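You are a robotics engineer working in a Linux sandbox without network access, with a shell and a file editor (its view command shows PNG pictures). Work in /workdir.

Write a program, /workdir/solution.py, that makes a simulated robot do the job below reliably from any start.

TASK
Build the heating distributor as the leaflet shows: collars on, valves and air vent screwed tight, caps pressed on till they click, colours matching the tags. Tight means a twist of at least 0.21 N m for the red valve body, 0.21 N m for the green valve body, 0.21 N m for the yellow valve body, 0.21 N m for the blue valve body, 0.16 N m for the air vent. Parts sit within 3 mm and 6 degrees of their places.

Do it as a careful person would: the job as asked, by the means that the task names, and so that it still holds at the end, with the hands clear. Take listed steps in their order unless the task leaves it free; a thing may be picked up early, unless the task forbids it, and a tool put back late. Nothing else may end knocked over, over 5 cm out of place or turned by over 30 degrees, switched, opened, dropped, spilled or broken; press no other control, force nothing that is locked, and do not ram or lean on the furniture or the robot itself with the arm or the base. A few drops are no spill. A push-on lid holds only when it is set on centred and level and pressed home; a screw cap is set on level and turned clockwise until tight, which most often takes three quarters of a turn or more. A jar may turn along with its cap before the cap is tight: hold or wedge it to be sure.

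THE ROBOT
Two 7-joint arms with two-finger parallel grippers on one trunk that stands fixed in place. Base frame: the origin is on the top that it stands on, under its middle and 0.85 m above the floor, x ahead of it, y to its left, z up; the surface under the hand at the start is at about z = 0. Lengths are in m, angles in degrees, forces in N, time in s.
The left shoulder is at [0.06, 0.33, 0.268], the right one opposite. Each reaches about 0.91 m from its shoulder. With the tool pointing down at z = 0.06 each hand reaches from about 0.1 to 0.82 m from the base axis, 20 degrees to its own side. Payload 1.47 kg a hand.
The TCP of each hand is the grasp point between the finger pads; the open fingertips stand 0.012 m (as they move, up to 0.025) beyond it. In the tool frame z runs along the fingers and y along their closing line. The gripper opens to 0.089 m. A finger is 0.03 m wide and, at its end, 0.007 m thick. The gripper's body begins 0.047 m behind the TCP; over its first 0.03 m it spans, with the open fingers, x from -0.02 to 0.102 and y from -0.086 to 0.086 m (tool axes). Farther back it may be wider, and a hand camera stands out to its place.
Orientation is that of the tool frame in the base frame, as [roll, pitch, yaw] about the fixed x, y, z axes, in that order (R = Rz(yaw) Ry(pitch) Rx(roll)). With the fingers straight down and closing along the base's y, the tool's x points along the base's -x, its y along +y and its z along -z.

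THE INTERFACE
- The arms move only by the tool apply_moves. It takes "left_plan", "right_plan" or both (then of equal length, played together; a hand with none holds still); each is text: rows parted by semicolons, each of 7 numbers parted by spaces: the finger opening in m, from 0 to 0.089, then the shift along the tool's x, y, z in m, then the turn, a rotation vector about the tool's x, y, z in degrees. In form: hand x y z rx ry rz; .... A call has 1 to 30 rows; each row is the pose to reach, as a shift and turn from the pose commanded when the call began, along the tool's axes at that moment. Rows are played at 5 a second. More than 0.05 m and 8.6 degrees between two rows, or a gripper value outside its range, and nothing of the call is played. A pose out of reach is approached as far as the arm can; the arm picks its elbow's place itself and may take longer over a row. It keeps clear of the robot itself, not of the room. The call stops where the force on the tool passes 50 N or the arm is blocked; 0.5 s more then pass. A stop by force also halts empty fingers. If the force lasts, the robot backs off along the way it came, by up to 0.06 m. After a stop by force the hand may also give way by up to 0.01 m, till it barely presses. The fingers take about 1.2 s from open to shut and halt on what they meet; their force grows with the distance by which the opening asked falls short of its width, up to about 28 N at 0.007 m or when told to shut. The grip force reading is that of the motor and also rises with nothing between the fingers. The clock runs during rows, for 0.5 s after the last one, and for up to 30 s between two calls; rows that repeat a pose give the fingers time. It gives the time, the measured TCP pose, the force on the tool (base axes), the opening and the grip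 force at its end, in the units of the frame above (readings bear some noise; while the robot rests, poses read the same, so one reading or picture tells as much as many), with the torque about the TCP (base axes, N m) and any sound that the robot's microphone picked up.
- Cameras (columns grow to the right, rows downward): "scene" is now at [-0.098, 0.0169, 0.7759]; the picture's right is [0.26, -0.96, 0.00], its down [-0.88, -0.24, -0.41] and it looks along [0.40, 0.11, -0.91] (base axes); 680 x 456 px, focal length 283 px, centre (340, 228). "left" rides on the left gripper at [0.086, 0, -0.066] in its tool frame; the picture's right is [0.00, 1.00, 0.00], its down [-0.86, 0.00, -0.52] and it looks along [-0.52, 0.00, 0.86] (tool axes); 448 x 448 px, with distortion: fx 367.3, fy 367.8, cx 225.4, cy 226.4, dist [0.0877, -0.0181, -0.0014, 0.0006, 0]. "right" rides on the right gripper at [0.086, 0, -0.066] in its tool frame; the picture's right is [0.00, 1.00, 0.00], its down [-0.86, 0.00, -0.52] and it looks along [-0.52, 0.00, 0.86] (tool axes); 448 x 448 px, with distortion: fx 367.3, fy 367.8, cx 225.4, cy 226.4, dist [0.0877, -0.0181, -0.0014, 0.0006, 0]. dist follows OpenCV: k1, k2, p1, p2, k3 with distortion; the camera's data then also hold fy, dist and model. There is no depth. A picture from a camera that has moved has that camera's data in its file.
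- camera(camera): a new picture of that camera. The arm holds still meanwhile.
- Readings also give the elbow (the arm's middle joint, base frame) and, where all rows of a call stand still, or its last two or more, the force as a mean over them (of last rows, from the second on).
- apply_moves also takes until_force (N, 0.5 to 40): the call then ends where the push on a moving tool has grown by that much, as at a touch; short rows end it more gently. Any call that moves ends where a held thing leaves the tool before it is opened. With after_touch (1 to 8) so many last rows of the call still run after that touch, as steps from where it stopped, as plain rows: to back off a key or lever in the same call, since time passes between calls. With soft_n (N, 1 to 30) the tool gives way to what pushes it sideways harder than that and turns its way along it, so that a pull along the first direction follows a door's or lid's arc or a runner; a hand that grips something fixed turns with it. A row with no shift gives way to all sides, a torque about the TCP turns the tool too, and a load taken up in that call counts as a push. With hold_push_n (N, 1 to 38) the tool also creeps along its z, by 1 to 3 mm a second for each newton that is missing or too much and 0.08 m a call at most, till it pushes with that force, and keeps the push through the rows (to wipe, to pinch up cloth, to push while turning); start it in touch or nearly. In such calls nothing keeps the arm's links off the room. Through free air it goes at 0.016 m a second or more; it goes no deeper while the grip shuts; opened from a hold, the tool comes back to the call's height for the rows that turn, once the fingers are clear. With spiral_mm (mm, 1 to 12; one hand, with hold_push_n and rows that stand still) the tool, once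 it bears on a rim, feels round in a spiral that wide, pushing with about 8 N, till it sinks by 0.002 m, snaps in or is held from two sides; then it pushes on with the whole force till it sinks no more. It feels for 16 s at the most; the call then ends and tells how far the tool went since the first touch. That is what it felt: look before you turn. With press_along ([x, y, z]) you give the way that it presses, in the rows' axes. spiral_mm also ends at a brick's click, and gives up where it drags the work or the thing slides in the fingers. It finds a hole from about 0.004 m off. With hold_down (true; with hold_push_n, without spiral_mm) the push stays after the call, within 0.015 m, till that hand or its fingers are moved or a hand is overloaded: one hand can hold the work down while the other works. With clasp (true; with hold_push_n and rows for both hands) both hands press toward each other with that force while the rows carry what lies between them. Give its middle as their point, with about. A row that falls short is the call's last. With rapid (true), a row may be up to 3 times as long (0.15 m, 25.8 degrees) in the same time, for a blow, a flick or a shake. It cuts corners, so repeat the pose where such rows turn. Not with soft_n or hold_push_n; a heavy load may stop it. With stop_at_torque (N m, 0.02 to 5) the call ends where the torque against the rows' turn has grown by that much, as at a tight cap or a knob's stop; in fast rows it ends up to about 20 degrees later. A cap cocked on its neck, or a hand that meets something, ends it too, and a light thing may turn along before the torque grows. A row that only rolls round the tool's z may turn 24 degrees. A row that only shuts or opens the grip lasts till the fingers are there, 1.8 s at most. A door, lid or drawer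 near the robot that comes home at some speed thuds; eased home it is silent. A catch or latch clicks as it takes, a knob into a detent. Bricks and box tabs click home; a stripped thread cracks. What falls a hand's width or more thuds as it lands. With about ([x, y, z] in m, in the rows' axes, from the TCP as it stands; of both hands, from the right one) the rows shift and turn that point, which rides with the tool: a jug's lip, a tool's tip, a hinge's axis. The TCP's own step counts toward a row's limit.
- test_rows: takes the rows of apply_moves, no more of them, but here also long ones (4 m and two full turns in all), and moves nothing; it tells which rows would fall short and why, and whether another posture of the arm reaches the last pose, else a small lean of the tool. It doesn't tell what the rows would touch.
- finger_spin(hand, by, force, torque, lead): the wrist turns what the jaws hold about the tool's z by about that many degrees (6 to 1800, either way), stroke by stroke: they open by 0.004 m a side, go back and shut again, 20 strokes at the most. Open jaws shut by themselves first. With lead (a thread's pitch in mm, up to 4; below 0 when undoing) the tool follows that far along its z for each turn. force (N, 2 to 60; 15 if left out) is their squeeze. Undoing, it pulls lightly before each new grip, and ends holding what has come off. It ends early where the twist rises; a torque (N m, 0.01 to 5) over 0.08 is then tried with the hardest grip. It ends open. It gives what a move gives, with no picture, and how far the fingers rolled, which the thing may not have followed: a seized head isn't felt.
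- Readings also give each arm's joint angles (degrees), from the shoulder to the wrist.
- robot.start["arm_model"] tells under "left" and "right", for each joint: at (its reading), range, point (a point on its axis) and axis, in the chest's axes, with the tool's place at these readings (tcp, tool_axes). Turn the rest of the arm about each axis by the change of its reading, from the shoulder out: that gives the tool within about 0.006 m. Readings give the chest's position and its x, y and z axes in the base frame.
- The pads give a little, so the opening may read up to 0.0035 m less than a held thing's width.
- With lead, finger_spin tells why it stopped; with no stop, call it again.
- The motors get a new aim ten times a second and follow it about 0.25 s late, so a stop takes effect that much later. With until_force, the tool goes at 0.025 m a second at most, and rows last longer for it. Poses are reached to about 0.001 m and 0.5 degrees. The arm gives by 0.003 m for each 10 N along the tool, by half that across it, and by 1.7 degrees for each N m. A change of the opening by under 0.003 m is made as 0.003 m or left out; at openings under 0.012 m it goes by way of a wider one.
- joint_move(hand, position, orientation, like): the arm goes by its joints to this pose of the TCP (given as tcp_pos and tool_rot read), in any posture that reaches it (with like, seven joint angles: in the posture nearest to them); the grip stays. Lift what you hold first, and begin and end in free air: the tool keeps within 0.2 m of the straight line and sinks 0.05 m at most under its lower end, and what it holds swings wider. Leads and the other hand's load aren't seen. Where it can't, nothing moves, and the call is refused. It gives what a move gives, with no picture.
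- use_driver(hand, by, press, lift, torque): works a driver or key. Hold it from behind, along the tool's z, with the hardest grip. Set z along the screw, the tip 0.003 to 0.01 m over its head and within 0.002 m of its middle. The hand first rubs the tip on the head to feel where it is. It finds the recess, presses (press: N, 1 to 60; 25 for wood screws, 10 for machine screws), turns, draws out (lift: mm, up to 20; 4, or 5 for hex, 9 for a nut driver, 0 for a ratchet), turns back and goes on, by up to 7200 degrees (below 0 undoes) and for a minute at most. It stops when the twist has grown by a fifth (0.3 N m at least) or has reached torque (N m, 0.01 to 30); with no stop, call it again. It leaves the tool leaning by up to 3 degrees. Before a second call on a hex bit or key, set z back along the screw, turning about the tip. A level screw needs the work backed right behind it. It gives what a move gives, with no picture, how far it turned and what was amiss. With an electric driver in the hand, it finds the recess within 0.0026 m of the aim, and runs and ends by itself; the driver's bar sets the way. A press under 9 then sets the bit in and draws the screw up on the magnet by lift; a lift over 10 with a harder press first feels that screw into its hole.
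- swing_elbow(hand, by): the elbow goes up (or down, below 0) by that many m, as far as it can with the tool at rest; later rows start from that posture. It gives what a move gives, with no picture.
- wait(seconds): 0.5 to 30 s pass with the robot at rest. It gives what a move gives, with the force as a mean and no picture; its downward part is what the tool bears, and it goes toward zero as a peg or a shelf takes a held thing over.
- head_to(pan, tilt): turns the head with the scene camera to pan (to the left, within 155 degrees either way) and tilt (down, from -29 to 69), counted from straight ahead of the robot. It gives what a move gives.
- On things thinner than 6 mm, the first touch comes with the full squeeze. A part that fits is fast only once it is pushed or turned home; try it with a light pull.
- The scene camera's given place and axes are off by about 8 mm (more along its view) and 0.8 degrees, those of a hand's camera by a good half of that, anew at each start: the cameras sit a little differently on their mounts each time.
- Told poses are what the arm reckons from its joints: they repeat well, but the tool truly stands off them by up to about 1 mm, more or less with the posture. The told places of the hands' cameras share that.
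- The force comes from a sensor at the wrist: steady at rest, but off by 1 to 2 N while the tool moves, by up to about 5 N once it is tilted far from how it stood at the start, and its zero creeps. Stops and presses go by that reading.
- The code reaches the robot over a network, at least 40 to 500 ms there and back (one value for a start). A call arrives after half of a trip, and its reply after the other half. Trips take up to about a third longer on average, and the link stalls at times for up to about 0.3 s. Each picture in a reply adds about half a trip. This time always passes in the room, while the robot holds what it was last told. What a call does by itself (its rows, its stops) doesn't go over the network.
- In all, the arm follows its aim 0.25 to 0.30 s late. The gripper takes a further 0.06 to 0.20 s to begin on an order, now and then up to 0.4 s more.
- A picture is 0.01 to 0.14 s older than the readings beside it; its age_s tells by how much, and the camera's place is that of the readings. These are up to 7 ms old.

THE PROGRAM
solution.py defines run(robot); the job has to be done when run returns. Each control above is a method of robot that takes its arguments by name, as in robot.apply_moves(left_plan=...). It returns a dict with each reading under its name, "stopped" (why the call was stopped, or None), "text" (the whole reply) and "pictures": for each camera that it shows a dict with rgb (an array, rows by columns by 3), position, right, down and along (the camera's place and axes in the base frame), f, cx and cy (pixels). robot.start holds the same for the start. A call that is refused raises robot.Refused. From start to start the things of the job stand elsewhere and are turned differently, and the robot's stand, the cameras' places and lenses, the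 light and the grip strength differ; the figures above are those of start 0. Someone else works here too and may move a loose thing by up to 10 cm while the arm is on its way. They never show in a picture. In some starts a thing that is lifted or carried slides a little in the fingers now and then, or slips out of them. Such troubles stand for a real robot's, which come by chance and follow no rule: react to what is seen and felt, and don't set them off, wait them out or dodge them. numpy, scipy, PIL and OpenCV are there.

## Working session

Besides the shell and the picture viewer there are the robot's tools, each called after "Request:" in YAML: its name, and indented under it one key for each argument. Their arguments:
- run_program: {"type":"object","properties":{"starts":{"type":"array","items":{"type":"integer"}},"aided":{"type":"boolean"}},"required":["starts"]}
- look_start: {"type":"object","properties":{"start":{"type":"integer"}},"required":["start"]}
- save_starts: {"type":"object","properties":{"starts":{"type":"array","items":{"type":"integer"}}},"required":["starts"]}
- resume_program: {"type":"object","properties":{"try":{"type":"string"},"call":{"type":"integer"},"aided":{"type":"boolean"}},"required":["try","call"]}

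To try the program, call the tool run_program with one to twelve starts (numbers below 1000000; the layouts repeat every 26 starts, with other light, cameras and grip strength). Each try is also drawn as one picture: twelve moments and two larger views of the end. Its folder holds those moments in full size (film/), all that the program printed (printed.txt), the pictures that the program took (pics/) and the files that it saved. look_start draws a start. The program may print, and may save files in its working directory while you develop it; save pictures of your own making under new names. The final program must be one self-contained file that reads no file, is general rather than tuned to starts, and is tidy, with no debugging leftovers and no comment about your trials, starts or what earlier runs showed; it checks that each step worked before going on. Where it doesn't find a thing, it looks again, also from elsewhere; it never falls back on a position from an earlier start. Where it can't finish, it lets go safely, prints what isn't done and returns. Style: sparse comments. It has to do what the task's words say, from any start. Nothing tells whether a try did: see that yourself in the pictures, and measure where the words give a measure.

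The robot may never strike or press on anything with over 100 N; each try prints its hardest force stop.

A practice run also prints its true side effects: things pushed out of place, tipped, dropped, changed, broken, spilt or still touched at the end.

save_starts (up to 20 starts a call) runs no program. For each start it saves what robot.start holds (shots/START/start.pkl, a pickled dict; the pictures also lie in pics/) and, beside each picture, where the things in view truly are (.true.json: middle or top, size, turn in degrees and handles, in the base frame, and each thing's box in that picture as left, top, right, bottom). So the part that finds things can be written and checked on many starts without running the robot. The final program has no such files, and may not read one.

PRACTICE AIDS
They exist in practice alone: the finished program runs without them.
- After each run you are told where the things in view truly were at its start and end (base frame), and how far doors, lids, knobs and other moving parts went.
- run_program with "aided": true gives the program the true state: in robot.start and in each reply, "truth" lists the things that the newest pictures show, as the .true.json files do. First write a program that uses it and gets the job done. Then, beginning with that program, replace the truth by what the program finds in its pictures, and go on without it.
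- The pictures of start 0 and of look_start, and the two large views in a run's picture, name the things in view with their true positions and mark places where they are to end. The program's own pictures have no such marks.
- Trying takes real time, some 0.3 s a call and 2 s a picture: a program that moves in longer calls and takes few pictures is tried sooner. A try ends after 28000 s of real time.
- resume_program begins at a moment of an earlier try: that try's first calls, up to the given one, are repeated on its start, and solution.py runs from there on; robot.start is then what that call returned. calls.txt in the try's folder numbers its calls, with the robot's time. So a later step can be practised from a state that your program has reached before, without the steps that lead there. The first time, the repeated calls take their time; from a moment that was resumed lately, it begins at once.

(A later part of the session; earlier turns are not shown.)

```bash
cd /workdir && cat src/a_geom.py src/b_arm.py
```

```text
"""Builds the heating distributor: collars, valve bodies, air vent, caps."""
from collections import namedtuple
from functools import cached_property
from itertools import permutations, product

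import cv2
import numpy as np
from scipy.spatial.transform import Rotation

# ---------------------------------------------------------------- geometry

X, Y, Z = np.eye(3)
DOWN = np.diag([-1.0, 1.0, -1.0])


def vec(*values):
    return np.array(values, float)


def unit(v):
    return v / (np.linalg.norm(v, axis=-1, keepdims=True) + 1e-12)


def turn(axis, degrees):
    return Rotation.from_rotvec(np.multiply(axis, degrees), degrees=True).as_matrix()


def rotvec(R):
    return Rotation.from_matrix(R).as_rotvec(degrees=True)


def bearing(v):
    return np.degrees(np.arctan2(v[1], v[0]))


def wrap(angle, period=360):
    return (angle + period / 2) % period - period / 2


def angle_between(a, b):
    return np.degrees(np.arccos(np.clip(unit(a) @ unit(b), -1, 1)))


def aligning(a, b):
    """The least turn that takes one direction to the other."""
    return turn(unit(np.cross(a, b)), angle_between(a, b))


def flat_distance(a, b):
    return np.hypot(a[0] - b[0], a[1] - b[1])


class Pose:
    def __init__(self, p=(0, 0, 0), R=np.eye(3)):
        self.p, self.R = np.array(p, float), np.array(R, float)

    def __matmul__(self, other):
        return Pose(self.p + self.R @ other.p, self.R @ other.R)

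    def __call__(self, points):
        return np.asarray(points) @ self.R.T + self.p

    def __add__(self, shift):
        return Pose(self.p + shift, self.R)

    @property
    def inverse(self):
        return Pose(-self.p @ self.R, self.R.T)

    @property
    def axis(self):
        return self.R[:, 2]


def turn_between(a, b):
    return np.degrees(np.arccos(np.clip(((a.R * b.R).sum() - 1) / 2, -1, 1)))


def tool_axes(heading, tilt=0.0, lean=0.0):
    """Fingers down, the camera looking towards heading; a positive tilt raises the camera."""
    return turn(Z, heading) @ turn(Y, tilt) @ turn(X, lean) @ DOWN


def heading_of(tool):
    return bearing(tool.R[:, 1]) - 90


# A box or, if round, a cylinder about its z.
Solid = namedtuple("Solid", "pose half round")


def box(low, high, frame=Pose()):
    low, high = vec(*low), vec(*high)
    return Solid(frame @ Pose((low + high) / 2), (high - low) / 2, False)


def cylinder(radius, z0, z1, frame):
    return Solid(frame @ Pose((0, 0, (z0 + z1) / 2)), vec(radius, radius, (z1 - z0) / 2), True)


def clearances(balls, solids):
    """The gap between each solid and each set of balls (sets, balls, x y z radius)."""
    gaps = np.full((len(solids), len(balls)), 0.05)
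    low, high = (balls[..., :3] - balls[..., 3:]).min(1), (balls[..., :3] + balls[..., 3:]).max(1)
    for gap, solid in zip(gaps, solids):
        reach = np.abs(solid.pose.R) @ solid.half + 0.03
        sets = np.flatnonzero(((low < solid.pose.p + reach) & (high > solid.pose.p - reach)).all(1))
        if not len(sets):
            continue
        which, near = np.nonzero((np.abs(balls[sets, :, :3] - solid.pose.p) < reach + balls[sets, :, 3:]).all(2))
        which, near = sets[which], balls[sets[which], near]
        d = np.abs((near[:, :3] - solid.pose.p) @ solid.pose.R)
        if solid.round:
            d = np.c_[np.hypot(d[:, 0], d[:, 1]) - solid.half[0], d[:, 2] - solid.half[2]]
        else:
            d = d - solid.half
        distance = np.linalg.norm(np.maximum(d, 0), axis=1) + np.minimum(d.max(1), 0)
        np.minimum.at(gap, which, distance - near[:, 3])
    return gaps


def clearance(balls, solids):
    return clearances(balls, solids).min(0)


def ball_gap(a, b):
    d = np.linalg.norm(a[:, :, None, :3] - b[:, None, :, :3], axis=-1)
    return (d - a[:, :, None, 3] - b[:, None, :, 3]).min((1, 2))


def moved_balls(pose, balls):
    return np.c_[pose(balls[:, :3]), balls[:, 3]]


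# ---------------------------------------------------------------- the robot

OPEN = 0.089
CAMERA_AT = vec(0.086, 0, -0.066)
CAMERA_ALONG = vec(-0.5174, 0, 0.8557)
CAMERA_DIP = 58.85
PARKED = vec(11, -34, -42, 116, -22, 90)


class Trouble(Exception):
    """A step did not work out; the caller looks again and tries anew."""


class Refusal(Trouble):
    """The robot declined a call, and nothing moved."""


class Impasse(Exception):
    """The job can't be finished."""


def fingertip(opening):
    """How far the fingertips stand beyond the TCP."""
    return np.interp(opening, [0, 0.03, 0.045, 0.06, OPEN], [0.025, 0.025, 0.0238, 0.0215, 0.0125])


def finger_balls(opening):
    tip, inner = fingertip(opening), opening / 2
    balls = []
    for side in (-1, 1):
        for x in (-0.0135, -0.0068, 0, 0.0068, 0.0135):
            for out, back in ((0.0015, 0.0015), (0.0055, 0.0015), (0.0035, 0.008), (0.0105, 0.0145)):
                balls.append((x, side * (inner + out), tip - back, 0.002 if back != 0.008 else 0.004))
        for x in (-0.009, 0, 0.009):
            balls += [(x, side * (inner + 0.006), tip - back, 0.0075) for back in (0.02, 0.03, 0.04)]
        knuckle = vec(0, side * (inner + 0.011), tip - 0.046)
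        elbow = vec(0, side * (0.046 + 0.37 * opening), -0.046 - 0.22 * opening)
        balls += [(*(knuckle + k * (elbow - knuckle)), 0.013) for k in (0, 0.33, 0.66, 1)]
    return np.array(balls)


BODY_BALLS = np.array(
    [(0, y, -0.068, 0.027) for y in (-0.03, -0.01, 0.01, 0.03)]
    + [(0, y, z, r) for y in (-0.018, 0.018) for z, r in ((-0.095, 0.038), (-0.125, 0.042))]
    + [(0, 0, z, 0.047) for z in (-0.155, -0.185)]
    + [(x, y, z, 0.012) for x, z in ((0.094, -0.066), (0.102, -0.080), (0.078, -0.075), (0.087, -0.089))
       for y in (-0.011, 0.011)]
    + [(0.07, 0, -0.098, 0.012), (0.05, 0, -0.112, 0.012)]
    + [(-0.051, y, z, 0.014) for y in (-0.011, 0.011) for z in (-0.087, -0.107)])


def hand_balls(opening):
    return np.vstack([finger_balls(opening), BODY_BALLS])


def hand_room(poses, opening, solids):
    """The hand's least gap to the solids and to the table, at each pose."""
    hand = hand_balls(opening)
    centres = hand[:, :3] @ vec(*(pose.R.T for pose in poses)) + vec(*(pose.p for pose in poses))[:, None]
    balls = np.concatenate([centres, np.broadcast_to(hand[:, 3:], (len(poses), len(hand), 1))], 2)
    return np.minimum(clearance(balls, solids), (balls[..., 2] - hand[:, 3])[:, hand[:, 3] > 0.01].min(1) - 0.008)


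def backed(pose, z):
    """The tool drawn back along its fingers to this height."""
    return pose + pose.axis * (z - pose.p[2]) / pose.axis[2]


def look_pose(target, distance, heading, dip):
    R = tool_axes(heading, dip - CAMERA_DIP)
    return Pose(target - R @ (distance * CAMERA_ALONG + CAMERA_AT), R)


class Chain:
    """Kinematics and outline of one arm, for many postures at once."""

    def __init__(self, model, chest):
        self.q0, self.limits = np.array(model["at"]), np.array(model["range"])
        self.points, self.axes = np.array(model["point"]) + chest, unit(np.array(model["axis"]))
        self.tool = Pose(model["tcp"] + chest, Rotation.from_matrix(np.array(model["tool_axes"]).T).as_matrix())
        self.cross = np.cross(self.axes[:, None], -np.eye(3)[None])
        shoulder, _, upper, elbow, wrist, _, flange = self.points
        a = self.axes
        fore = wrist + a[4] * ((elbow - wrist) @ a[4])
        hand = flange + a[6] * ((wrist - flange) @ a[6])

        def along(p, q, radius, steps, side=np.zeros(3)):
            return [(*(p + k * (q - p) + out * side), radius) for k, out in steps]

        # The joint housings stand out to one side, the opposite one on the left arm.
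        side = -np.sign(shoulder[1]) * a
        self.links = [np.array(link) for link in (
            along(shoulder * vec(1, 1, 0), shoulder, 0.058, [(k, 0) for k in (0.1, 0.28, 0.46, 0.64, 0.82, 1)]),
            along(shoulder, upper, 0.056, [(0, 0.04), (0, 0.095), (0.2, 0.08), (0.4, 0.04), (0.55, 0), (0.75, 0)], side[1]),
            along(upper, elbow, 0.054, [(0.3, 0), (1, 0), (1, 0.02)], -side[3]),
            along(elbow, fore, 0.05, [(0, 0.07), (0.6, 0.07)], -side[3])
            + along(fore, wrist, 0.052, [(0.1, 0.045), (0.22, 0.01), (0.36, 0), (0.5, 0)], -side[3]),
            along(fore, wrist, 0.046, [(0.62, 0), (0.74, 0.025), (0.87, 0.055), (1, 0.06)], side[5]),
            along(wrist, hand, 0.05, [(0, 0), (0.5, 0), (1, 0)]) + along(hand, flange, 0.047, [(0.45, 0)]))]
        self.shoulder = shoulder

    def frames(self, q):
        R, t = np.broadcast_to(np.eye(3), (len(q), 3, 3)), np.zeros((len(q), 3))
        frames = []
        for point, K, a in zip(self.points, self.cross, np.radians(q - self.q0).T[:, :, None, None]):
            joint = R @ point + t
            R = R @ (np.eye(3) + np.sin(a) * K + (1 - np.cos(a)) * (K @ K))
            t = joint - R @ point
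            frames.append((R, t, joint))
        return frames

    def tool_at(self, frames):
        R, t, _ = frames[-1]
        return R @ self.tool.p + t, R @ self.tool.R

    def pose(self, q):
        p, R = self.tool_at(self.frames(q[None]))
        return Pose(p[0], R[0])

    def solve(self, pose, seeds, rounds=40):
        """Postures near the seeds, and which of them reach the pose (one for all, or one for each)."""
        q = np.array(seeds, float)
        aim_p, aim_R = np.broadcast_to(pose.p, (len(q), 3)), np.broadcast_to(pose.R, (len(q), 3, 3))
        off = np.ones(len(q), bool)
        for _ in range(rounds):
            rows = np.flatnonzero(off)
            frames = self.frames(q[rows])
            p, R = self.tool_at(frames)
            error = np.c_[aim_p[rows] - p, 0.3 * Rotation.from_matrix(aim_R[rows] @ R.transpose(0, 2, 1)).as_rotvec()]
            off[rows] = np.linalg.norm(error, axis=1) > 5e-4
            if not off.any():
                break
            axes = np.stack([f[0] @ a for f, a in zip(frames, self.axes)], 1)
            arms = p[:, None] - np.stack([f[2] for f in frames], 1)
            J = np.concatenate([np.cross(axes, arms), 0.3 * axes], 2)
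            step = np.degrees(J @ np.linalg.solve(J.transpose(0, 2, 1) @ J + 2e-4 * np.eye(6), error[:, :, None]))[..., 0]
            q[rows] += step * np.minimum(1, 25 / (np.abs(step).max(1, keepdims=True) + 1e-9))
            q[:, 6] = wrap(q[:, 6])
            q[:, :6] = np.clip(q[:, :6], self.limits[:6, 0] + 4, self.limits[:6, 1] - 4)
        return q, ~off & (np.abs(q[:, 6]) < self.limits[6, 1] - 4)

    def balls(self, q, tool_balls):
        """The balls of each link and, last, those of the hand."""
        frames = self.frames(q)
        placed = []
        for (R, t, _), link in zip(frames, self.links + [moved_balls(self.tool, tool_balls)]):
            centres = link[:, :3] @ R.transpose(0, 2, 1) + t[:, None]
            placed.append(np.concatenate([centres, np.broadcast_to(link[:, 3:], (len(q), len(link), 1))], 2))
        return placed
```

```bash
cd /workdir && cat src/c_move.py src/d_shape.py
```

```text
Way = namedtuple("Way", "cost index pose posture")


class Arm:
    """One arm: its readings, its clearances and its moves."""

    WEIGHTS = vec(1, 1, 1, 0.8, 0.6, 0.6, 0.25)

    def __init__(self, link, side):
        self.link, self.side = link, side
        self.chain = Chain(link.robot.start["arm_model"][side], np.array(link.reading["chest position"]))
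        self.opening, self.mount = OPEN, Mount()
        self.held = self.other = None
        self.gripped = 0
        self.random = np.random.default_rng(0)
        self.parked = np.concatenate(self.chain.balls(np.r_[PARKED, 0][None], BODY_BALLS), 1)

    def read(self, name):
        return np.array(self.link.reading[f"{self.side}_{name}"], float)

    @property
    def pose(self):
        return Pose(self.read("tcp_pos"), Rotation.from_euler("xyz", self.read("tool_rot"), degrees=True).as_matrix())

    @property
    def q(self):
        q, there = self.chain.solve(self.pose, [self.read("joint angles")], 4)
        return q[0] if there[0] else self.read("joint angles")

    @property
    def balls(self):
        return np.concatenate(self.chain.balls(self.read("joint angles")[None], BODY_BALLS), 1)

    @property
    def load(self):
        return self.held.balls(0.016) if self.held else np.zeros((0, 4))

    @property
    def width(self):
        return float(self.read("opening"))

    @property
    def holds_upright(self):
        return (self.pose @ self.held.pose).axis[2] > 0.9

    @property
    def lost_hold(self):
        return self.held is not None and self.width < 0.5 * self.gripped

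    @property
    def weight(self):
        return -self.read("contact_force")[2]

    @property
    def twist(self):
        """The torque against a clockwise turn, seen from above."""
        return self.read("ft_torque")[2]

    def gaps(self, q, solids, hand=True, later=False):
        """Room to spare in each posture: to each solid, the table, the arm itself and the other arm (later, parked)."""
        tool = np.vstack([hand_balls(self.width), self.load])
        links = self.chain.balls(q, np.vstack([BODY_BALLS, tool[::4]]))
        arm = np.concatenate(links[1:6], 1)
        gaps = [clearances(arm, solids) - 0.012, (arm[..., 2] - arm[..., 3]).min(1) - 0.025,
                ball_gap(np.concatenate(links[4:], 1), np.concatenate(links[:2], 1)) - 0.008,
                ball_gap(np.concatenate([arm, links[6]], 1), self.other.parked if later else self.other.balls) - 0.022]
        if hand:
            gaps.append(clearances(self.chain.balls(q, tool)[6], solids))
        return np.vstack(gaps)

    def awkwardness(self, q):
        slack = np.minimum(q - self.chain.limits[:, 0], self.chain.limits[:, 1] - q)
        return (2 * np.maximum(18 - slack, 0).sum(1) + 2 * np.maximum(20 - q[:, 5], 0)
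                + np.maximum(np.abs(q[:, [1, 2, 4]]) - (70, 70, 80), 0).sum(1))

    def tracks(self, paths):
        """Runs of postures through these short paths of poses, and the path that each belongs to."""
        tries = int(np.clip(400 // len(paths), 5, 20))
        index = np.repeat(np.arange(len(paths)), tries)
        q = vec(0, -35, 0, 120, 0, 85, 0) + np.outer(self.random.uniform(-75, 75, len(index)), (1, 0, -0.8, 0, -0.5, 0, 0))
        q += self.random.normal(size=q.shape) * (10, 20, 10, 10, 15, 10, 80)
        q[:, 0] += vec(*(bearing(path[0].p - self.chain.shoulder) for path in paths))[index] * self.chain.axes[0, 2]
        q[::tries], track = self.q, []
        for poses in zip(*paths):
            aim = Pose(vec(*(pose.p for pose in poses))[index], vec(*(pose.R for pose in poses))[index])
            solved, there = self.chain.solve(aim, q)
            if track:
                there &= np.abs(solved - q).max(1) < 70
            track, index, q = [t[there] for t in track + [solved]], index[there], solved[there]
            if not len(q):
                break
        return track, index

    def strain(self, paths, solids):
        """What each path would cost at a later time; infinite where the arm can't run through it."""
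        costs = np.full(len(paths), np.inf)
        track, index = self.tracks(paths) if paths else ([], [])
        if len(index):
            gap = np.min([self.gaps(q, solids, hand=False, later=True) for q in track], (0, 1))
            cost = np.max([self.awkwardness(q) for q in track], 0) + 2500 * np.maximum(0.025 - gap, 0)
            np.minimum.at(costs, index[gap > 0], cost[gap > 0])
        return costs

    def ways(self, paths, solids, aloft, tolls=0):
        """Clear ways to run through one of these paths, cheapest first.

        The first pose of a path has to be clear of aloft, the others of solids."""
        track, index = self.tracks(paths) if paths else ([], [])
        if not len(index):
            return []
        cost = (np.linalg.norm((track[0] - self.q) * self.WEIGHTS, axis=1) * 0.3 + np.broadcast_to(tolls, len(paths))[index]
                + np.max([self.awkwardness(q) for q in track], 0))
        ways = []
        for rows in np.array_split(np.argsort(cost), len(cost) // 60 + 1):
            gap = np.min([self.gaps(q[rows], solids, hand=False) for q in track], (0, 1))
            free = (gap > 0) & (self.gaps(track[0][rows], aloft) > 0).all(0)
            ways += [Way(cost[i] + 2500 * max(0.025 - g, 0), index[i], paths[index[i]][0], track[0][i])
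                     for i, g in zip(rows[free], gap[free])]
            if len(ways) >= 25:
                break
        return sorted(ways, key=lambda way: way.cost)

    def can_follow(self, path, solids):
        """Whether straight moves lead from here through these poses, with the arm clear."""
        q = self.q[None]
        for pose in path:
            before, (q, there) = q, self.chain.solve(pose, q)
            if not there[0] or np.abs(q - before).max() > 70 or self.gaps(q, solids, hand=False).min() < -0.006:
                return False
        return True

    def raised(self, q, rise):
        pose = self.chain.pose(q)
        higher, there = self.chain.solve(pose + rise * Z, [q])
        return higher[0] if there[0] else q

    def route(self, goal, solids, effort):
        """Postures to pass on the way; nothing is neared more than it is at either end."""
        start = self.q
        least = np.minimum(self.gaps(vec(start, goal), solids).min(1) - 0.002, 0.006 if effort else 0.012)
        least[:len(solids)] = np.minimum(least[:len(solids)], 0.012 - 0.0001 * effort)

        def passable(*stops):
            legs = (np.linspace(a, b, int(np.abs((b - a) * self.WEIGHTS).max() / 2.5) + 3) for a, b in zip(stops, stops[1:]))
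            return all((self.gaps(leg, solids).min(1) > least).all() for leg in legs)

        if passable(start, goal):
            return [goal]
        heights, trees = [self.chain.pose(q).p[2] for q in (start, goal)], ([[start]], [[goal]])
        for level in np.minimum(max(heights) + vec(0, 0.04, 0.09, 0.16), 0.36):
            up, over = (self.raised(q, level - z) for q, z in zip((start, goal), heights))
            if passable(start, up) and passable(over, goal):
                if passable(up, over):
                    return [up, over, goal]
                trees[0].append([start, up])
                trees[1].append([goal, over])
        # Random steps grow from both ends until two of them can be joined.
        for count in range(effort):
            grown, facing = trees[count % 2], trees[1 - count % 2]
            path = grown[self.random.integers(len(grown))]
            steps = path[-1] + (facing[0][0] - path[-1]) * self.random.uniform(-0.1, 0.5, (12, 1)) + self.random.normal(size=(12, 7)) * 14
            steps = np.clip(steps, self.chain.limits[:, 0] + 10, self.chain.limits[:, 1] - 10)
            step = steps[np.argmax(self.gaps(steps, solids).T.clip(max=0.03).sum(1))]
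            if passable(path[-1], step):
                grown.append(path + [step])
                other = min(facing, key=lambda other: np.linalg.norm((other[-1] - step) * self.WEIGHTS))
                if passable(step, other[-1]):
                    return (grown[-1] + other[::-1])[::-1 if count % 2 else 1][1:]
        return None

    def travel(self, ways, solids):
        """Goes to the start of the first way that can be got to, and returns that way."""
        for effort, way in product((0, 40, 200), ways[:3] + ways[3:24:4]):
            route = self.route(way.posture, solids, effort)
            if route is None:
                continue
            here, stops = self.q, []
            for q in route:
                pieces = int(np.ceil((np.abs((q - here) * self.WEIGHTS).max() - 0.5) / 60))
                stops += list(np.linspace(here, q, pieces + 1)[1:])
                here = q
            try:
                for i, q in enumerate(stops):
                    self.swing(way.pose if i == len(stops) - 1 else self.chain.pose(q), q)
                return way
            except Refusal:
                continue
        raise Trouble(f"no clear way for the {self.side} arm")

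    def swing(self, pose, posture):
        if self.link.call("joint_move", hand=self.side, position=pose.p.tolist(), like=posture.tolist(),
                          orientation=Rotation.from_matrix(pose.R).as_euler("xyz", degrees=True).tolist())["stopped"]:
            raise Trouble(f"the {self.side} arm was stopped on its way")

    def play(self, rows, **options):
        """Rows of opening, shift and turn; tells whether the call ended early."""
        plan = ";".join(" ".join(f"{v:.5f}" for v in row) for row in rows)
        self.opening = rows[-1][0]
        return bool(self.link.call("apply_moves", **{f"{self.side}_plan": plan}, **options)["stopped"])

    def slide(self, pose, step=0.02, opening=None, **options):
        """A straight move of the tool; tells whether it was stopped."""
        offset = self.pose.inverse @ pose
        spin = rotvec(offset.R)
        count = int(np.clip(np.ceil(max(np.linalg.norm(offset.p) / step, np.linalg.norm(spin) / 7)), 1, 30))
        opening = self.opening if opening is None else opening
        return self.play([np.r_[opening, offset.p * k, spin * k] for k in np.arange(1, count + 1) / count], **options)

    def is_at(self, pose, within, degrees):
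        here = self.pose
        return np.linalg.norm(pose.p - here.p) < within and turn_between(here, pose) < degrees

    def settle(self, pose, opening=None, within=0.0008):
        for attempt in range(3):
            if self.is_at(pose, within, 0.7) and (attempt or opening is None):
                return
            if self.slide(pose + 0.35 * bool(attempt) * (self.pose.p - pose.p), 0.015, opening):
                raise Trouble(f"the {self.side} hand met something")
        if not self.is_at(pose, 0.003, 3):
            raise Trouble(f"the {self.side} hand fell short")

    def feel(self, point, slow, force, along=-Z):
        """Lines up with the point and moves towards it, slowly over the last stretch; tells whether it touched."""
        pose = self.pose
        length = max((point - pose.p) @ along, 0.002)
        slow = min(slow, length)
        left = np.r_[np.linspace(length, slow, int(np.ceil((length - slow) / 0.03)) + 1)[1:],
                     np.linspace(slow, 0, int(np.clip(np.ceil(slow / 0.002), 1, 22)) + 1)[1:]]
        shifts = pose.inverse(point - np.outer(left, along))
        return self.play([np.r_[self.opening, shift, 0, 0, 0] for shift in shifts], until_force=force)

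    def rise(self, z):
        pose = self.pose
        if pose.p[2] < z - 0.002 and self.slide(pose + (z - pose.p[2]) * Z, 0.025):
            raise Trouble(f"the {self.side} hand was stopped as it rose")

    def arc(self, solids, opening):
        """How far the hand can roll back and ahead from where it is."""
        rolls = np.arange(-330, 331, 10)
        q = self.q + np.outer(rolls * np.sign(self.chain.axes[6] @ self.chain.tool.axis), np.eye(7)[6])
        *links, hand = self.chain.balls(q, hand_balls(opening))
        body = hand[:, -len(BODY_BALLS):]
        gap = np.min([clearance(hand, solids), ball_gap(body, np.concatenate(links[:2], 1)), ball_gap(body, self.other.balls) - 0.008], 0)
        barred = (np.abs(q[:, 6]) > self.chain.limits[6, 1] - 12) | (gap < min(0.001, gap[rolls == 0][0] - 0.001))
        return rolls[barred & (rolls < 0)].max(initial=-340) + 10, rolls[barred & (rolls > 0)].min(initial=340) - 10

    def roll(self, degrees, step=23, **options):
        angles = np.linspace(0, degrees, int(np.ceil(abs(degrees) / step)) + 1)[1:]
        return len(angles) > 0 and self.play([(self.opening, 0, 0, 0, 0, 0, angle) for angle in angles], **options)

    def grip(self, opening):
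        self.play([np.r_[opening, np.zeros(6)]])

    def look(self):
        view = View(self.link.call("camera", camera=self.side)["pictures"][self.side], self.mount)
        view.block(np.vstack([moved_balls(self.pose, finger_balls(self.width)), self.other.balls[0], self.chain.links[0]]))
        return view


class Link:
    """Calls the robot and keeps its latest readings and what it heard."""

    def __init__(self, robot):
        self.robot, self.reading, self.heard = robot, robot.start, ""

    def call(self, name, **arguments):
        try:
            reply = getattr(self.robot, name)(**arguments)
        except self.robot.Refused as refusal:
            raise Refusal(f"{name} was refused: {refusal}") from None
        if "left_tcp_pos" in reply:
            self.reading = reply
        self.heard += " ".join(line for line in reply["text"].splitlines() if line.startswith("heard"))
        return reply


# ---------------------------------------------------------------- shapes

COLOURS = ("red", "green", "yellow", "blue")
STUD_X = (-0.095, -0.037, 0.021, 0.079)
VENT_X = 0.131
FEET_X = (-0.0655, 0.1065)
TUBE_Z, BOSS_Z, STUD_Z, VENT_STUD_Z = 0.042, 0.066, 0.088, 0.08


class Prism:
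    """A convex piece between two rings of corners, with points along its edges."""

    def __init__(self, paint, lower, upper, smooth=False):
        self.paint, self.corners = paint, np.vstack([lower, upper])
        after = lambda ring: np.roll(ring, -1, 0)
        sides = unit(np.cross(after(lower) - lower, upper - lower))
        top = unit(np.cross(lower[1] - lower[0], lower[2] - lower[1]))
        self.normals = np.vstack([sides, top, -top])
        self.levels = (self.normals * np.vstack([lower, upper[0], lower[0]])).sum(1)
        lid = np.tile(top, (len(lower), 1))
        a, b = np.vstack([lower, upper, lower]), np.vstack([after(lower), after(upper), upper])
        faces = np.stack([np.vstack([sides] * 3), np.vstack([-lid, lid, np.roll(sides, 1, 0)])], 1)
        length = np.linalg.norm(b - a, axis=1)
        counts = np.ceil(length / max(0.0025, length.max() / 60)).astype(int)
        edge = np.repeat(np.arange(len(a)), counts)
        share = np.concatenate([(np.arange(n) + 0.5) / n for n in counts])
        self.points = a[edge] + share[:, None] * (b - a)[edge]
        self.steps, self.faces = ((b - a) / counts[:, None])[edge], faces[edge]
        self.soft = smooth & (edge >= 2 * len(lower))

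    def hides(self, points, eye):
        room = self.levels - 0.0003 - points @ self.normals.T
        rate = (eye - points) @ self.normals.T
        t = room / np.where(np.abs(rate) < 1e-9, 1e-9, rate)
        return np.where(rate <= -1e-9, t, 0).max(1).clip(0) < np.where(rate > -1e-9, t, 1).min(1)


def rod(paint, width, z0, z1, frame=Pose(), sides=0, top=None):
    """Round, or with flat sides this far apart, one of them facing x."""
    count = sides or 24
    angles = (np.arange(count) + 0.5) * 2 * np.pi / count
    scale = 0.5 / np.cos(np.pi / count) ** (1 if sides else 0.67)
    rings = [frame(np.c_[w * scale * np.cos(angles), w * scale * np.sin(angles), np.full(count, z)])
             for w, z in ((width, z0), (top or width, z1))]
    return Prism(paint, *rings, smooth=not sides)


def slab(paint, low, high, frame=Pose()):
    ring = [(low[0], low[1]), (high[0], low[1]), (high[0], high[1]), (low[0], high[1])]
    return Prism(paint, *(frame([(*xy, z) for xy in ring]) for z in (low[2], high[2])))


class Shape:
    """The prisms whose edges show and, where they differ, those that hide what lies behind."""

    def __init__(self, prisms, solid=None):
        self.prisms, self.solid = prisms, solid or prisms
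        edges = [np.concatenate([getattr(p, name) for p in prisms]) for name in ("points", "steps", "faces", "soft")]
        # A seam where two pieces run into each other doesn't show.
        _, which, counts = np.unique(edges[0].round(6), axis=0, return_inverse=True, return_counts=True)
        self.points, self.steps, self.faces, self.soft = (values[counts[which.ravel()] == 1] for values in edges)

    def outline(self, eye):
        """Points on the edges that show from the eye, and the stretch of edge each stands for."""
        front = np.einsum("nij,nj->ni", self.faces, eye - self.points) > 0
        shown = np.flatnonzero(front.any(1) & ~(self.soft & front.all(1)))
        for prism in self.solid:
            shown = shown[~prism.hides(self.points[shown], eye)]
        return self.points[shown], self.steps[shown]


def ring(paint, width, bore, height):
    inner = rod(paint, bore, 0, height)
    inner.faces = inner.faces * (-1, -1, 1)
    pieces = []
    for angle in range(0, 360, 30):
        foot = np.array([turn(Z, angle + a)[:, 0] * w / 2 for a, w in ((-17, width), (17, width), (17, bore), (-17, bore))])
        pieces.append(Prism(paint, 1.02 * foot, 1.02 * foot + height * Z))
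    return Shape([rod(paint, width, 0, height), inner], pieces)


def tag_pose(x):
    return Pose((x, -0.0235, 0.0408), turn(X, 62))


def bar_prisms(tags):
    along = Pose((0, 0, TUBE_Z), turn(Y, 90))
    prisms = [rod("brass", 0.0352, -0.122, 0.146, along), rod("brass", 0.039, -0.14, -0.122, along, 6),
              rod("brass", 0.0275, -0.155, -0.14, along), rod("brass", 0.037, 0.146, 0.155, along, 6)]
    for x, tag in zip(STUD_X, tags):
        up, out = Pose((x, 0, 0)), Pose((x, 0, TUBE_Z), turn(X, -90))
        prisms += [rod("brass", 0.031, TUBE_Z, BOSS_Z, up), rod("brass", 0.0182, BOSS_Z, STUD_Z, up, top=0.0166),
                   rod("brass", 0.0196, 0.012, 0.03, out, 6), rod("brass", 0.0134, 0.03, 0.0483, out),
                   slab(tag, (-0.0188, -0.012, -0.001), (0.0188, 0.012, 0), tag_pose(x))]
    up = Pose((VENT_X, 0, 0))
    prisms += [rod("brass", 0.022, TUBE_Z, 0.0653, up), rod("brass", 0.0105, 0.0653, VENT_STUD_Z, up)]
    for x in FEET_X:
        prisms += [rod("steel", 0.0385, x - 0.007, x + 0.007, along),
                   slab("steel", (x - 0.0105, -0.0645, 0), (x + 0.0105, 0.0645, 0.003))]
    return prisms


class Kind:
    """A sort of part. Its frame lies in the middle of its foot, with z along its axis.

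    The fingers take it from the height hold upwards, where it is girth wide."""

    def __init__(self, sort, colour, pieces, hold, girth, pitch=0, tight=0, shape=None, mouth=0):
        self.sort, self.colour, self.pieces = sort, colour, pieces
        self.hold, self.girth, self.pitch, self.tight = hold, girth, pitch, tight
        self.name = f"{colour} {sort}" if colour else sort
        self.height, self.width = max(piece[3] for piece in pieces), max(piece[1] for piece in pieces)
        self.shape = shape or Shape(self.prisms(Pose()))
        self.tip = Shape(self.shape.prisms[-2 if colour else -1:], self.shape.solid)
        self.mouth = Shape([rod(colour, mouth, -0.0001, 0)], self.shape.solid) if mouth else None
        self.end_for_end = Pose((0, 0, self.height), turn(Y, 180))

    def prisms(self, frame):
        return [rod(paint, width, z0, z1, frame, *more) for paint, width, z0, z1, *more in self.pieces]


COLLAR = Kind("collar", None, [("black", 0.0305, 0, 0.01)], 0.0015, 0.031, shape=ring("black", 0.0303, 0.0202, 0.0098))
VENT = Kind("air vent", None, [("steel", 0.024, 0, 0.017, 6), ("steel", 0.03, 0.017, 0.046), ("steel", 0.03, 0.046, 0.0495, 0, 0.022),
                               ("black", 0.0085, 0.0495, 0.056)], 0.026, 0.03, 0.002, 0.16)
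VALVES = {c: Kind("valve", c, [("brass", 0.0277, 0, 0.0167, 6), (c, 0.027, 0.0167, 0.0333), (c, 0.027, 0.0333, 0.0346, 0, 0.0245),
                               ("brass", 0.0118, 0.0346, 0.046), ("brass", 0.0118, 0.046, 0.047, 0, 0.0091)],
                  0.02, 0.027, 0.002, 0.21) for c in COLOURS}
CAPS = {c: Kind("cap", c, [(c, 0.0303, 0, 0.0233), (c, 0.0303, 0.0233, 0.025, 0, 0.0265)], 0.0095, 0.0297, mouth=0.0126)
        for c in COLOURS}
```

```bash
cd /workdir && cat src/e_see.py src/f_find.py
```

```text
# ---------------------------------------------------------------- pictures


def nudge(x):
    """A pose from a shift and a rotation vector in degrees."""
    return Pose(x[:3], turn(x[3:6], 1))


def ramp(value, none, full):
    return np.clip((value - none) / (full - none), 0, 1)


class Mount:
    """How a hand's camera truly sits, against its told place."""

    def __init__(self):
        self.fix, self.measured = Pose(), False


class View:
    def __init__(self, picture, mount):
        self.mount, self.rgb = mount, picture["rgb"]
        axes = np.array([picture[name] for name in ("right", "down", "along")]).T
        self.told = Pose(picture["position"], Rotation.from_matrix(axes).as_matrix())
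        self.focal, self.centre = vec(picture["f"], picture.get("fy", picture["f"])), vec(picture["cx"], picture["cy"])
        self.dist = np.array(picture.get("dist", np.zeros(5)), float)
        self.free = np.zeros(self.rgb.shape[:2], np.uint8)
        self.free[3:-3, 3:-3] = 1

    @property
    def pose(self):
        return self.told @ self.mount.fix

    @cached_property
    def edges(self):
        """Edge strength against that round about, as a vector at twice the angle of the edge's normal."""
        image = cv2.GaussianBlur(self.rgb.astype(np.float32), (0, 0), 0.7)
        image = image @ np.float32([[0.33, 1.2, 0.5], [0.34, -1.2, 0.5], [0.33, 0, -1]])
        gx, gy = (cv2.Sobel(image, -1, *order, scale=0.125) for order in ((1, 0), (0, 1)))
        xx, xy, yy = (cv2.GaussianBlur((a * b).sum(2), (0, 0), 0.6) for a, b in ((gx, gx), (gx, gy), (gy, gy)))
        level = cv2.GaussianBlur(xx + yy, (0, 0), 4) + 2 * np.median(xx + yy) + 0.5
        return np.float32(np.dstack([xx - yy, 2 * xy]) / level[..., None])

    @cached_property
    def paints(self):
        """How much each pixel looks like each paint, from 0 to 1."""
        image = cv2.GaussianBlur(self.rgb, (0, 0), 0.9)
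        size = int(self.scale(self.on_plane(self.centre, 0)) * 0.08 / 8) * 2 + 1
        ground = cv2.resize(cv2.medianBlur(image[::4, ::4].copy(), int(np.clip(size, 9, 61))), image.shape[1::-1])
        (hue, strength, light), (_, ground_strength, ground_light) = (
            cv2.split(cv2.cvtColor((np.float32(i) + 3) / 258, cv2.COLOR_RGB2HSV)) for i in (image, ground))
        shade = np.log(light / ground_light)

        def coloured(middle, width, weakest):
            return ramp(np.abs(wrap(hue - middle)), width + 8, width) * ramp(strength, weakest, weakest + 0.12)

        gold = coloured(46, 11, 0.22)
        glare = ramp(light, 0.88, 0.97) * ramp(np.abs(hue - 52), 30, 20) * ramp(strength, 0.04, 0.14)
        differs = np.maximum(ramp(np.abs(shade), 0.08, 0.25), ramp(ground_strength - strength, 0.04, 0.11))
        return dict(red=coloured(-4, 11, 0.17), green=coloured(145, 22, 0.14), blue=coloured(222, 10, 0.3),
                    yellow=gold, brass=np.maximum(gold, glare),
                    black=ramp(shade, -0.15, -0.45) * ramp(strength, 0.42, 0.3), steel=differs * ramp(strength, 0.32, 0.22))

    def pixels(self, local):
        """Where points given in the camera's frame show."""
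        xy = (local[..., :2] / np.maximum(local[..., 2:], 0.01)).clip(-1.2, 1.2)
        x, y, (k1, k2, p1, p2, k3) = xy[..., 0], xy[..., 1], self.dist
        r = x * x + y * y
        g = 1 + r * (k1 + r * (k2 + r * k3))
        bent = np.stack([x * g + 2 * p1 * x * y + p2 * (r + 2 * x * x), y * g + 2 * p2 * x * y + p1 * (r + 2 * y * y)], -1)
        return bent * self.focal + self.centre

    def project(self, points):
        return self.pixels(self.pose.inverse(points))

    def on_plane(self, uv, z):
        xy = cv2.undistortPoints(((uv - self.centre) / self.focal).reshape(1, 1, 2), np.eye(3), self.dist)
        pose = self.pose
        ray = pose.R @ np.r_[xy.ravel(), 1]
        return pose.p + ray * (z - pose.p[2]) / min(ray[2], -0.05)

    def scale(self, point):
        """Pixels to the metre at the point."""
        return self.focal[0] / max(self.pose.inverse(point)[2], 0.03)

    def block(self, balls):
        """Marks what lies behind these balls as unseen."""
        local = self.pose.inverse(balls[:, :3])
        for uv, depth, radius in zip(self.pixels(local), local[:, 2], balls[:, 3]):
            if depth > 0.03 and np.abs(uv - self.centre).max() < 400:
                cv2.circle(self.free, tuple(map(int, uv)), int(1.15 * self.focal[0] * radius / depth + 5), 0, -1)

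    def shows(self, uv):
        return sample(self.free, uv, cv2.INTER_NEAREST) > 0


def sample(image, uv, method=cv2.INTER_LINEAR):
    grid = np.float32(uv if uv.ndim == 3 else uv[:, None])
    values = cv2.remap(image, grid, None, method)
    return values if uv.ndim == 3 else values[:, 0]


def edge_profiles(view, shape, local, offsets):
    """The shape's visible edge points and, across each, how much the picture looks like such an edge."""
    points, steps = shape.outline(local.inverse.p)
    uv = view.pixels(local(points))
    tangent = view.pixels(local(points + steps)) - uv
    length = np.linalg.norm(tangent, axis=1)
    keep = view.shows(uv) & (length > 0.3) if len(uv) else []
    if np.sum(keep) < 5:
        return None
    points, uv, normal = points[keep], uv[keep], unit(tangent[keep])[:, ::-1] * (1, -1)
    across = uv[:, None] + offsets[:, None] * normal[:, None]
    double = np.c_[normal[:, 0] ** 2 - normal[:, 1] ** 2, 2 * normal[:, 0] * normal[:, 1]]
    response = np.einsum("nkj,nj->nk", sample(view.edges, across), double).clip(0) * view.shows(across)
    return points, uv, normal, np.minimum(length[keep], 6) / 6, response


def fit(shape, views, place, spread, blurs, start=None):
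    """Lays the shape's edges on those of the views; place(x) is its pose in each camera's frame."""
    spread = np.array(spread, float)
    x = np.zeros(len(spread)) if start is None else np.array(start, float)
    for blur in blurs:
        offsets = np.linspace(-1, 1, 29) * (3 * blur + 1)
        poses, probes = place(x), [place(x + 0.01 * d) for d in np.diag(spread)]
        slopes, weights, responses = [], [], []
        for i, view in enumerate(views):
            found = edge_profiles(view, shape, poses[i], offsets)
            if found:
                points, uv, normal, weight, response = found
                slopes.append(np.stack([((view.pixels(p[i](points)) - uv) * normal).sum(1) * 100 for p in probes], 1))
                weights.append(weight)
                responses.append(response ** 2)
        if not slopes:
            break
        J, weight, response = map(np.concatenate, (slopes, weights, responses))
        step = np.zeros(len(x))
        for _ in range(6):
            window = np.exp(-0.5 * ((offsets - (J @ step)[:, None]) / blur) ** 2) + 1e-9
            mass = (window * response).sum(1) + 1e-9
            trust = weight * mass / (mass + 0.7 * window.sum(1)) / (blur ** 2 + 1) * 0.3
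            aim = (window * response) @ offsets / mass
            step = np.linalg.solve(J.T @ (J * trust[:, None]) + np.eye(len(x)), J.T @ (trust * aim) - x / spread)
        x = x + step * spread
    return x


def agreement(shape, view, pose):
    """The share of the shape's visible edges that the picture bears out."""
    found = edge_profiles(view, shape, view.pose.inverse @ pose, vec(-0.6, 0, 0.6))
    return np.average(np.minimum(found[4].max(1) / 1.5, 1), weights=found[3]) if found else 0.0


def stencil(prisms, pose, project):
    """The corner of the patch that the prisms cover, and where each paint shows in it."""
    corners = [pose(prism.corners) for prism in prisms]
    drawn = np.split(project(np.vstack(corners)), np.cumsum([len(c) for c in corners])[:-1])
    corner = np.floor(np.vstack(drawn).min(0)).astype(int)
    patch = np.zeros(np.ceil(np.vstack(drawn).max(0) - corner + 1).astype(int)[::-1], np.uint8)
    paints = sorted({prism.paint for prism in prisms})
    for i in np.argsort([c[:, 2].max() for c in corners]):
        hull = cv2.convexHull(np.int32((drawn[i] - corner) * 16))
        cv2.fillConvexPoly(patch, hull, paints.index(prisms[i].paint) + 1, shift=4)
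    return corner, {paint: np.float32(patch == i + 1) for i, paint in enumerate(paints)}


def window(image, corner, size):
    """A piece of the image, filled up with zeros beyond its borders."""
    return cv2.warpAffine(image, np.float32([[1, 0, -corner[0]], [0, 1, -corner[1]]]), tuple(map(int, size)), flags=cv2.INTER_NEAREST)


def peaks(image, apart, least, most):
    image, found = image.copy(), []
    while len(found) < most:
        _, height, _, where = cv2.minMaxLoc(image)
        if height < least:
            break
        found.append(vec(*where))
        cv2.circle(image, where, int(apart), float(least) - 1, -1)
    return found
# ---------------------------------------------------------------- finding things

WORK_X, WORK_Y = (0.0, 0.41), (-0.85, 1.0)
TRAY_HALF, TRAY_FLOOR, TRAY_RIM = vec(0.145, 0.09), 0.004, 0.012


def tray_rims():
    (x, y), rims = TRAY_HALF, []
    for side in (-1, 1):
        rims += [(vec(-x + 0.008, side * (y - 0.002) - 0.002, 0), vec(x - 0.008, side * (y - 0.002) + 0.002, TRAY_RIM)),
                 (vec(side * (x - 0.002) - 0.002, -y + 0.008, 0), vec(side * (x - 0.002) + 0.002, y - 0.008, TRAY_RIM))]
    return rims


TRAY = Shape([slab("tray", *rim) for rim in tray_rims()])


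def on_table(x, y, yaw):
    return Pose((x, y, 0), turn(Z, yaw))


def fit_flat(shape, views, pose, blurs, spread=(0.008, 0.008, 3)):
    """The pose, shifted and turned on the table to fit the views."""
    x = fit(shape, views, lambda x: [v.pose.inverse @ pose @ on_table(*x) for v in views], spread, blurs)
    return pose @ on_table(*x)


class Plan:
    """The work area as a map, laid together from several views."""

    STEP = 0.003

    def __init__(self, z):
        xs, ys = (np.arange(low - 0.17, high + 0.2, self.STEP) for low, high in (WORK_X, WORK_Y))
        self.grid = np.dstack([*np.meshgrid(xs, ys), np.full((len(ys), len(xs)), z)])

    def lay(self, views, layer):
        total, count = 0, 1e-3
        for view in views:
            uv = view.project(self.grid)
            seen = np.float32(view.shows(uv))[..., None]
            total, count = total + layer(view, uv) * seen, count + seen
        return np.float32(total / count)

    def matches(self, layers, template, yaws, most):
        """The best places of a template, which is drawn for each yaw about its own middle."""
        found = []
        for yaw in yaws:
            drawn = template(yaw)
            score = cv2.matchTemplate(layers, drawn, cv2.TM_CCORR)
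            for u, v in peaks(score, 0.04 / self.STEP, 0, most):
                middle = self.grid[int(v) + len(drawn) // 2, int(u) + len(drawn) // 2]
                found.append((score[int(v), int(u)], on_table(*middle[:2], yaw)))
        return [pose for _, pose in sorted(found, key=lambda entry: -entry[0])]


def distinct(poses, most, apart, degrees):
    kept = []
    for pose in poses:
        if all(flat_distance(pose.p, k.p) > apart or turn_between(pose, k) > degrees for k in kept):
            kept.append(pose)
            if len(kept) == most:
                break
    return kept


def viewing(views, point, margin=230):
    return [v for v in views if np.abs(v.project(point) - v.centre).max() < margin]


def find_bar(shape, views):
    """The bar's likeliest pose in these views, and how well it fits."""
    plan, size = Plan(TUBE_Z), 113

    def layer(view, uv):
        paints = view.paints
        tags = np.max([paints[colour] for colour in ("red", "green", "blue")], 0)
        return sample(cv2.GaussianBlur(np.dstack([paints["brass"] - 0.35, tags - 0.15]), (0, 0), 1.5), uv)

    def template(yaw):
        corner, masks = stencil(shape.solid, on_table(0, 0, yaw), lambda p: p[:, :2] / plan.STEP + size // 2)
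        tags = sum(mask for paint, mask in masks.items() if paint in COLOURS)
        brass, tags, whole = (window(mask, -corner, (size, size)) for mask in (masks["brass"], tags, sum(masks.values())))
        around = cv2.dilate(whole, np.ones((11, 11))) - whole
        return np.dstack([brass - around * brass.sum() / around.sum(), 2 * tags])

    best = (None, 0)
    for pose in distinct(plan.matches(plan.lay(views, layer), template, range(0, 360, 5), 2), 5, 0.03, 25):
        near = viewing(views, pose.p, 300)
        if near:
            pose = fit_flat(shape, near, pose, (9, 6, 4, 3, 2, 1.5), (0.015, 0.015, 5))
            quality = max(agreement(shape, v, fit_flat(shape, [v], pose, (3, 2, 1.2))) for v in near)
            best = max(best, (pose, quality), key=lambda entry: entry[1])
    return best


def find_trays(views):
    plan, size = Plan(0.008), 121

    def layer(view, uv):
        picture = View(dict(rgb=sample(cv2.GaussianBlur(view.rgb, (0, 0), 1), uv), position=np.zeros(3),
                            right=X, down=Y, along=Z, f=1, cx=0, cy=0), None)
        return picture.edges / (1 + np.linalg.norm(picture.edges, axis=2, keepdims=True))

    def template(yaw):
        drawn, R = np.zeros((size, size, 2), np.float32), turn(Z, yaw)[:2, :2]
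        corners = (vec((1, 1), (-1, 1), (-1, -1), (1, -1)) * (TRAY_HALF - 0.002)) @ R.T / plan.STEP + size // 2
        for a, b in zip(corners, np.roll(corners, 1, 0)):
            double = np.radians(2 * bearing(b - a) + 180)
            cv2.line(drawn, np.int32(a * 16), np.int32(b * 16), (np.cos(double), np.sin(double)), 2, shift=4)
        return cv2.GaussianBlur(drawn, (0, 0), 0.8)

    trays = []
    for pose in distinct(plan.matches(plan.lay(views, layer), template, range(0, 180, 3), 3), 5, 0.12, 360):
        near = viewing(views, pose.p, 300)
        if near:
            pose = fit_flat(TRAY, near, pose, (4, 3, 2, 1.5, 1.2))
            trays.append((np.mean([agreement(TRAY, v, pose) for v in viewing(near, pose.p) or near]), pose))
    return sorted(trays, key=lambda entry: -entry[0])


def resting(kind):
    """The ways a part can rest with its middle over the origin, each with the yaws that look different."""
    middle = Pose((0, 0, -kind.height / 2))
    ways = [(Pose(), [0])]
    if kind.mouth:
        ways.append((kind.end_for_end, [0]))
    if kind is not COLLAR:
        ways.append((Pose((0, 0, kind.width / 2), turn(Y, 90)) @ middle, range(0, 360, 15)))
    return ways


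class Part:
    def __init__(self, kind, pose, merit=0.0):
        self.kind, self.pose, self.merit = kind, pose, merit
        self.failed, self.handled, self.snags = [], 0, 0

    @property
    def middle(self):
        return self.pose((0, 0, self.kind.height / 2))

    def balls(self, radius):
        end = min(0.013, self.kind.height / 2)
        return moved_balls(self.pose, np.array([(0, 0, z, radius) for z in np.linspace(end, self.kind.height - end, 3)]))

    def solids(self):
        return [cylinder(width / (1.8 if more[:1] == [6] else 2), z0, z1, self.pose) for _, width, z0, z1, *more in self.kind.pieces]

    def overlaps(self, other):
        return ball_gap(self.balls(0.011)[None], other.balls(0.011)[None])[0] < 0


def share(layer, corner, mask):
    return (window(layer, corner, mask.shape[::-1]) * mask).sum() / (mask.sum() + 1)


def judge(view, kind, pose, evidence):
    """How well the picture bears out a part at this pose; above zero it is believed."""
    corner, masks = stencil(kind.shape.solid, pose, view.project)
    whole = sum(masks.values())
    # A standing cap that is cut off looks like one that lies.
    margin = 9 if kind.mouth and pose.axis[2] < 0.5 else 0
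    if share(evidence["open"], corner - margin, cv2.dilate(np.pad(whole, margin), np.ones((margin + 1,) * 2))) < (0.97 if margin else 0.85):
        return -1
    paints = {paint: share(evidence[paint], corner, mask) for paint, mask in masks.items()}
    merit = agreement(kind.shape, view, pose) + 0.6 * agreement(kind.tip, view, pose) + 0.4 * np.mean(list(paints.values()))
    if kind.colour:
        merit += 0.6 * min(paints[kind.colour], 0)
    if kind.mouth:
        merit += cap_faces(view, kind, pose, corner, whole)
    return merit - {"collar": 1.1, "air vent": 0.95, "valve": 0.9, "cap": 1.35}[kind.sort]


def cap_faces(view, kind, pose, corner, whole):
    """Speaks for a cap whose mouth shows where it should, and against one with edges that are not its ribs."""
    plain, merit = cv2.erode(whole, np.ones((3, 3)), borderValue=0), 0
    points, steps = kind.shape.outline(pose.inverse(view.pose.p))
    for a, b in zip(*(view.project(pose(points + k * steps)) - corner for k in (-0.5, 0.5))):
        cv2.line(plain, np.int32(a + 0.5), np.int32(b + 0.5), 0, 4)
    facing = unit(pose.p - view.pose.p) @ pose.axis
    if facing > 0.1:
        mouth = cv2.convexHull(np.int32(view.project(pose(kind.mouth.points)) - corner + 0.5))
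        cv2.polylines(cv2.fillConvexPoly(plain, mouth, 0), [mouth], True, 0, 4)
        merit = ramp(facing, 0.1, 0.3) * 0.8 * (agreement(kind.mouth, view, pose) - 0.6)
    edges = window(view.edges, corner, whole.shape[::-1])
    strength = np.linalg.norm(edges, axis=2)
    if abs(pose.axis[2]) < 0.5:
        ribs = np.radians(2 * bearing(np.diff(view.project(pose(np.outer((0, kind.height), Z))), axis=0)[0]))
        strength, merit = (strength + edges @ np.float32([np.cos(ribs), np.sin(ribs)])) / 2, merit - 0.12
    return merit - (np.minimum(strength, 2) ** 2 * plain).sum() / (plain.sum() + 1)


def guess_poses(view, kind, spot, floor, evidence):
    """Rough poses for a part of this kind near a spot in the picture."""
    centre = view.on_plane(spot, 0.02)
    centre[2] = floor(centre)
    reach, guesses = int(0.022 * view.scale(centre)), []
    for way, yaws in resting(kind):
        for yaw in yaws:
            pose = Pose(centre, turn(Z, yaw)) @ way
            corner, masks = stencil(kind.shape.solid, pose, view.project)
            score = sum(cv2.matchTemplate(window(evidence[paint], corner - reach, np.add(mask.shape[::-1], 2 * reach)), mask, cv2.TM_CCORR)
                        for paint, mask in masks.items())
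            _, height, _, shift = cv2.minMaxLoc(score)
            middle = Part(kind, pose).middle
            moved = view.on_plane(view.project(middle) + shift - reach, middle[2])
            moved[2] += floor(moved) - centre[2]
            guesses.append((height, pose + (moved - middle)))
    least = -0.1 * (0.03 * view.scale(centre)) ** 2
    standing = [pose for height, pose in guesses if abs(pose.axis[2]) > 0.5 and height > 2 * least]
    lying = [pose for height, pose in sorted(guesses, key=lambda guess: -guess[0]) if abs(pose.axis[2]) < 0.5 and height > least]
    return standing + distinct(lying[:1] + [pose @ kind.end_for_end for pose in lying[:1]] + lying, 10 if kind.mouth else 3, 1, 25 if kind.mouth else 40)


def fit_part(view, kind, guess, evidence):
    middle, lying, parts = Part(kind, guess).middle, abs(guess.axis[2]) < 0.5, []
    blur = view.scale(middle) * 0.002
    for roll in (0, 30) if kind.pitch and (kind is VENT or not lying) else (0,):
        def place(x):
            return Pose(middle + (x[0], x[1], 0), turn(Z, x[2])) @ (guess + -middle) @ Pose(R=turn(Z, roll + x[3]))

        x = fit(kind.shape, [view], lambda x: [view.pose.inverse @ place(x)], (0.004, 0.004, 12 if lying else 0.1, 15 if kind.pitch else 0.1),
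                (max(blur, 2), max(0.7 * blur, 1.5), 1.3, 1))
        parts.append(Part(kind, place(x), judge(view, kind, place(x), evidence)))
    return max(parts, key=lambda part: part.merit)


def find_parts(view, kinds, floor, taken, known):
    """The loose parts of these kinds that show, leaving out what the prisms in taken cover."""
    visible = view.free.copy()
    for prism in taken:
        cv2.fillConvexPoly(visible, cv2.convexHull(np.int32(view.project(prism))), 0)
    visible = np.float32(cv2.erode(visible, np.ones((5, 5))))
    evidence = {paint: (2 * likeness - 1) * visible for paint, likeness in view.paints.items()} | {"open": visible}
    size = max(int(0.022 * view.scale(view.on_plane(view.centre, 0.02))), 3)
    guesses = [(part.kind, part.pose) for part in known if part.kind in kinds and viewing([view], part.middle, 200)]
    for kind in kinds:
        paint = kind.colour or kind.pieces[0][0]
        span = int(1.35 * size) if kind is COLLAR else size
        near, wide = (cv2.blur(view.paints[paint] * visible, (n, n)) for n in (span, 4 * size))
        for spot in peaks(near - wide, 1.3 * size, 0.15, 10 if kind.colour in (None, "yellow") else 4):
            if WORK_X[0] < view.on_plane(spot, 0.02)[0] < WORK_X[1] + 0.01:
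                guesses += [(kind, pose) for pose in guess_poses(view, kind, spot, floor, evidence)]
    parts = []
    for part in sorted((fit_part(view, *guess, evidence) for guess in guesses), key=lambda part: -part.merit):
        if part.merit > -0.12 and part.middle[0] < WORK_X[1] and not any(part.overlaps(other) for other in parts):
            parts.append(part)
    return parts
```

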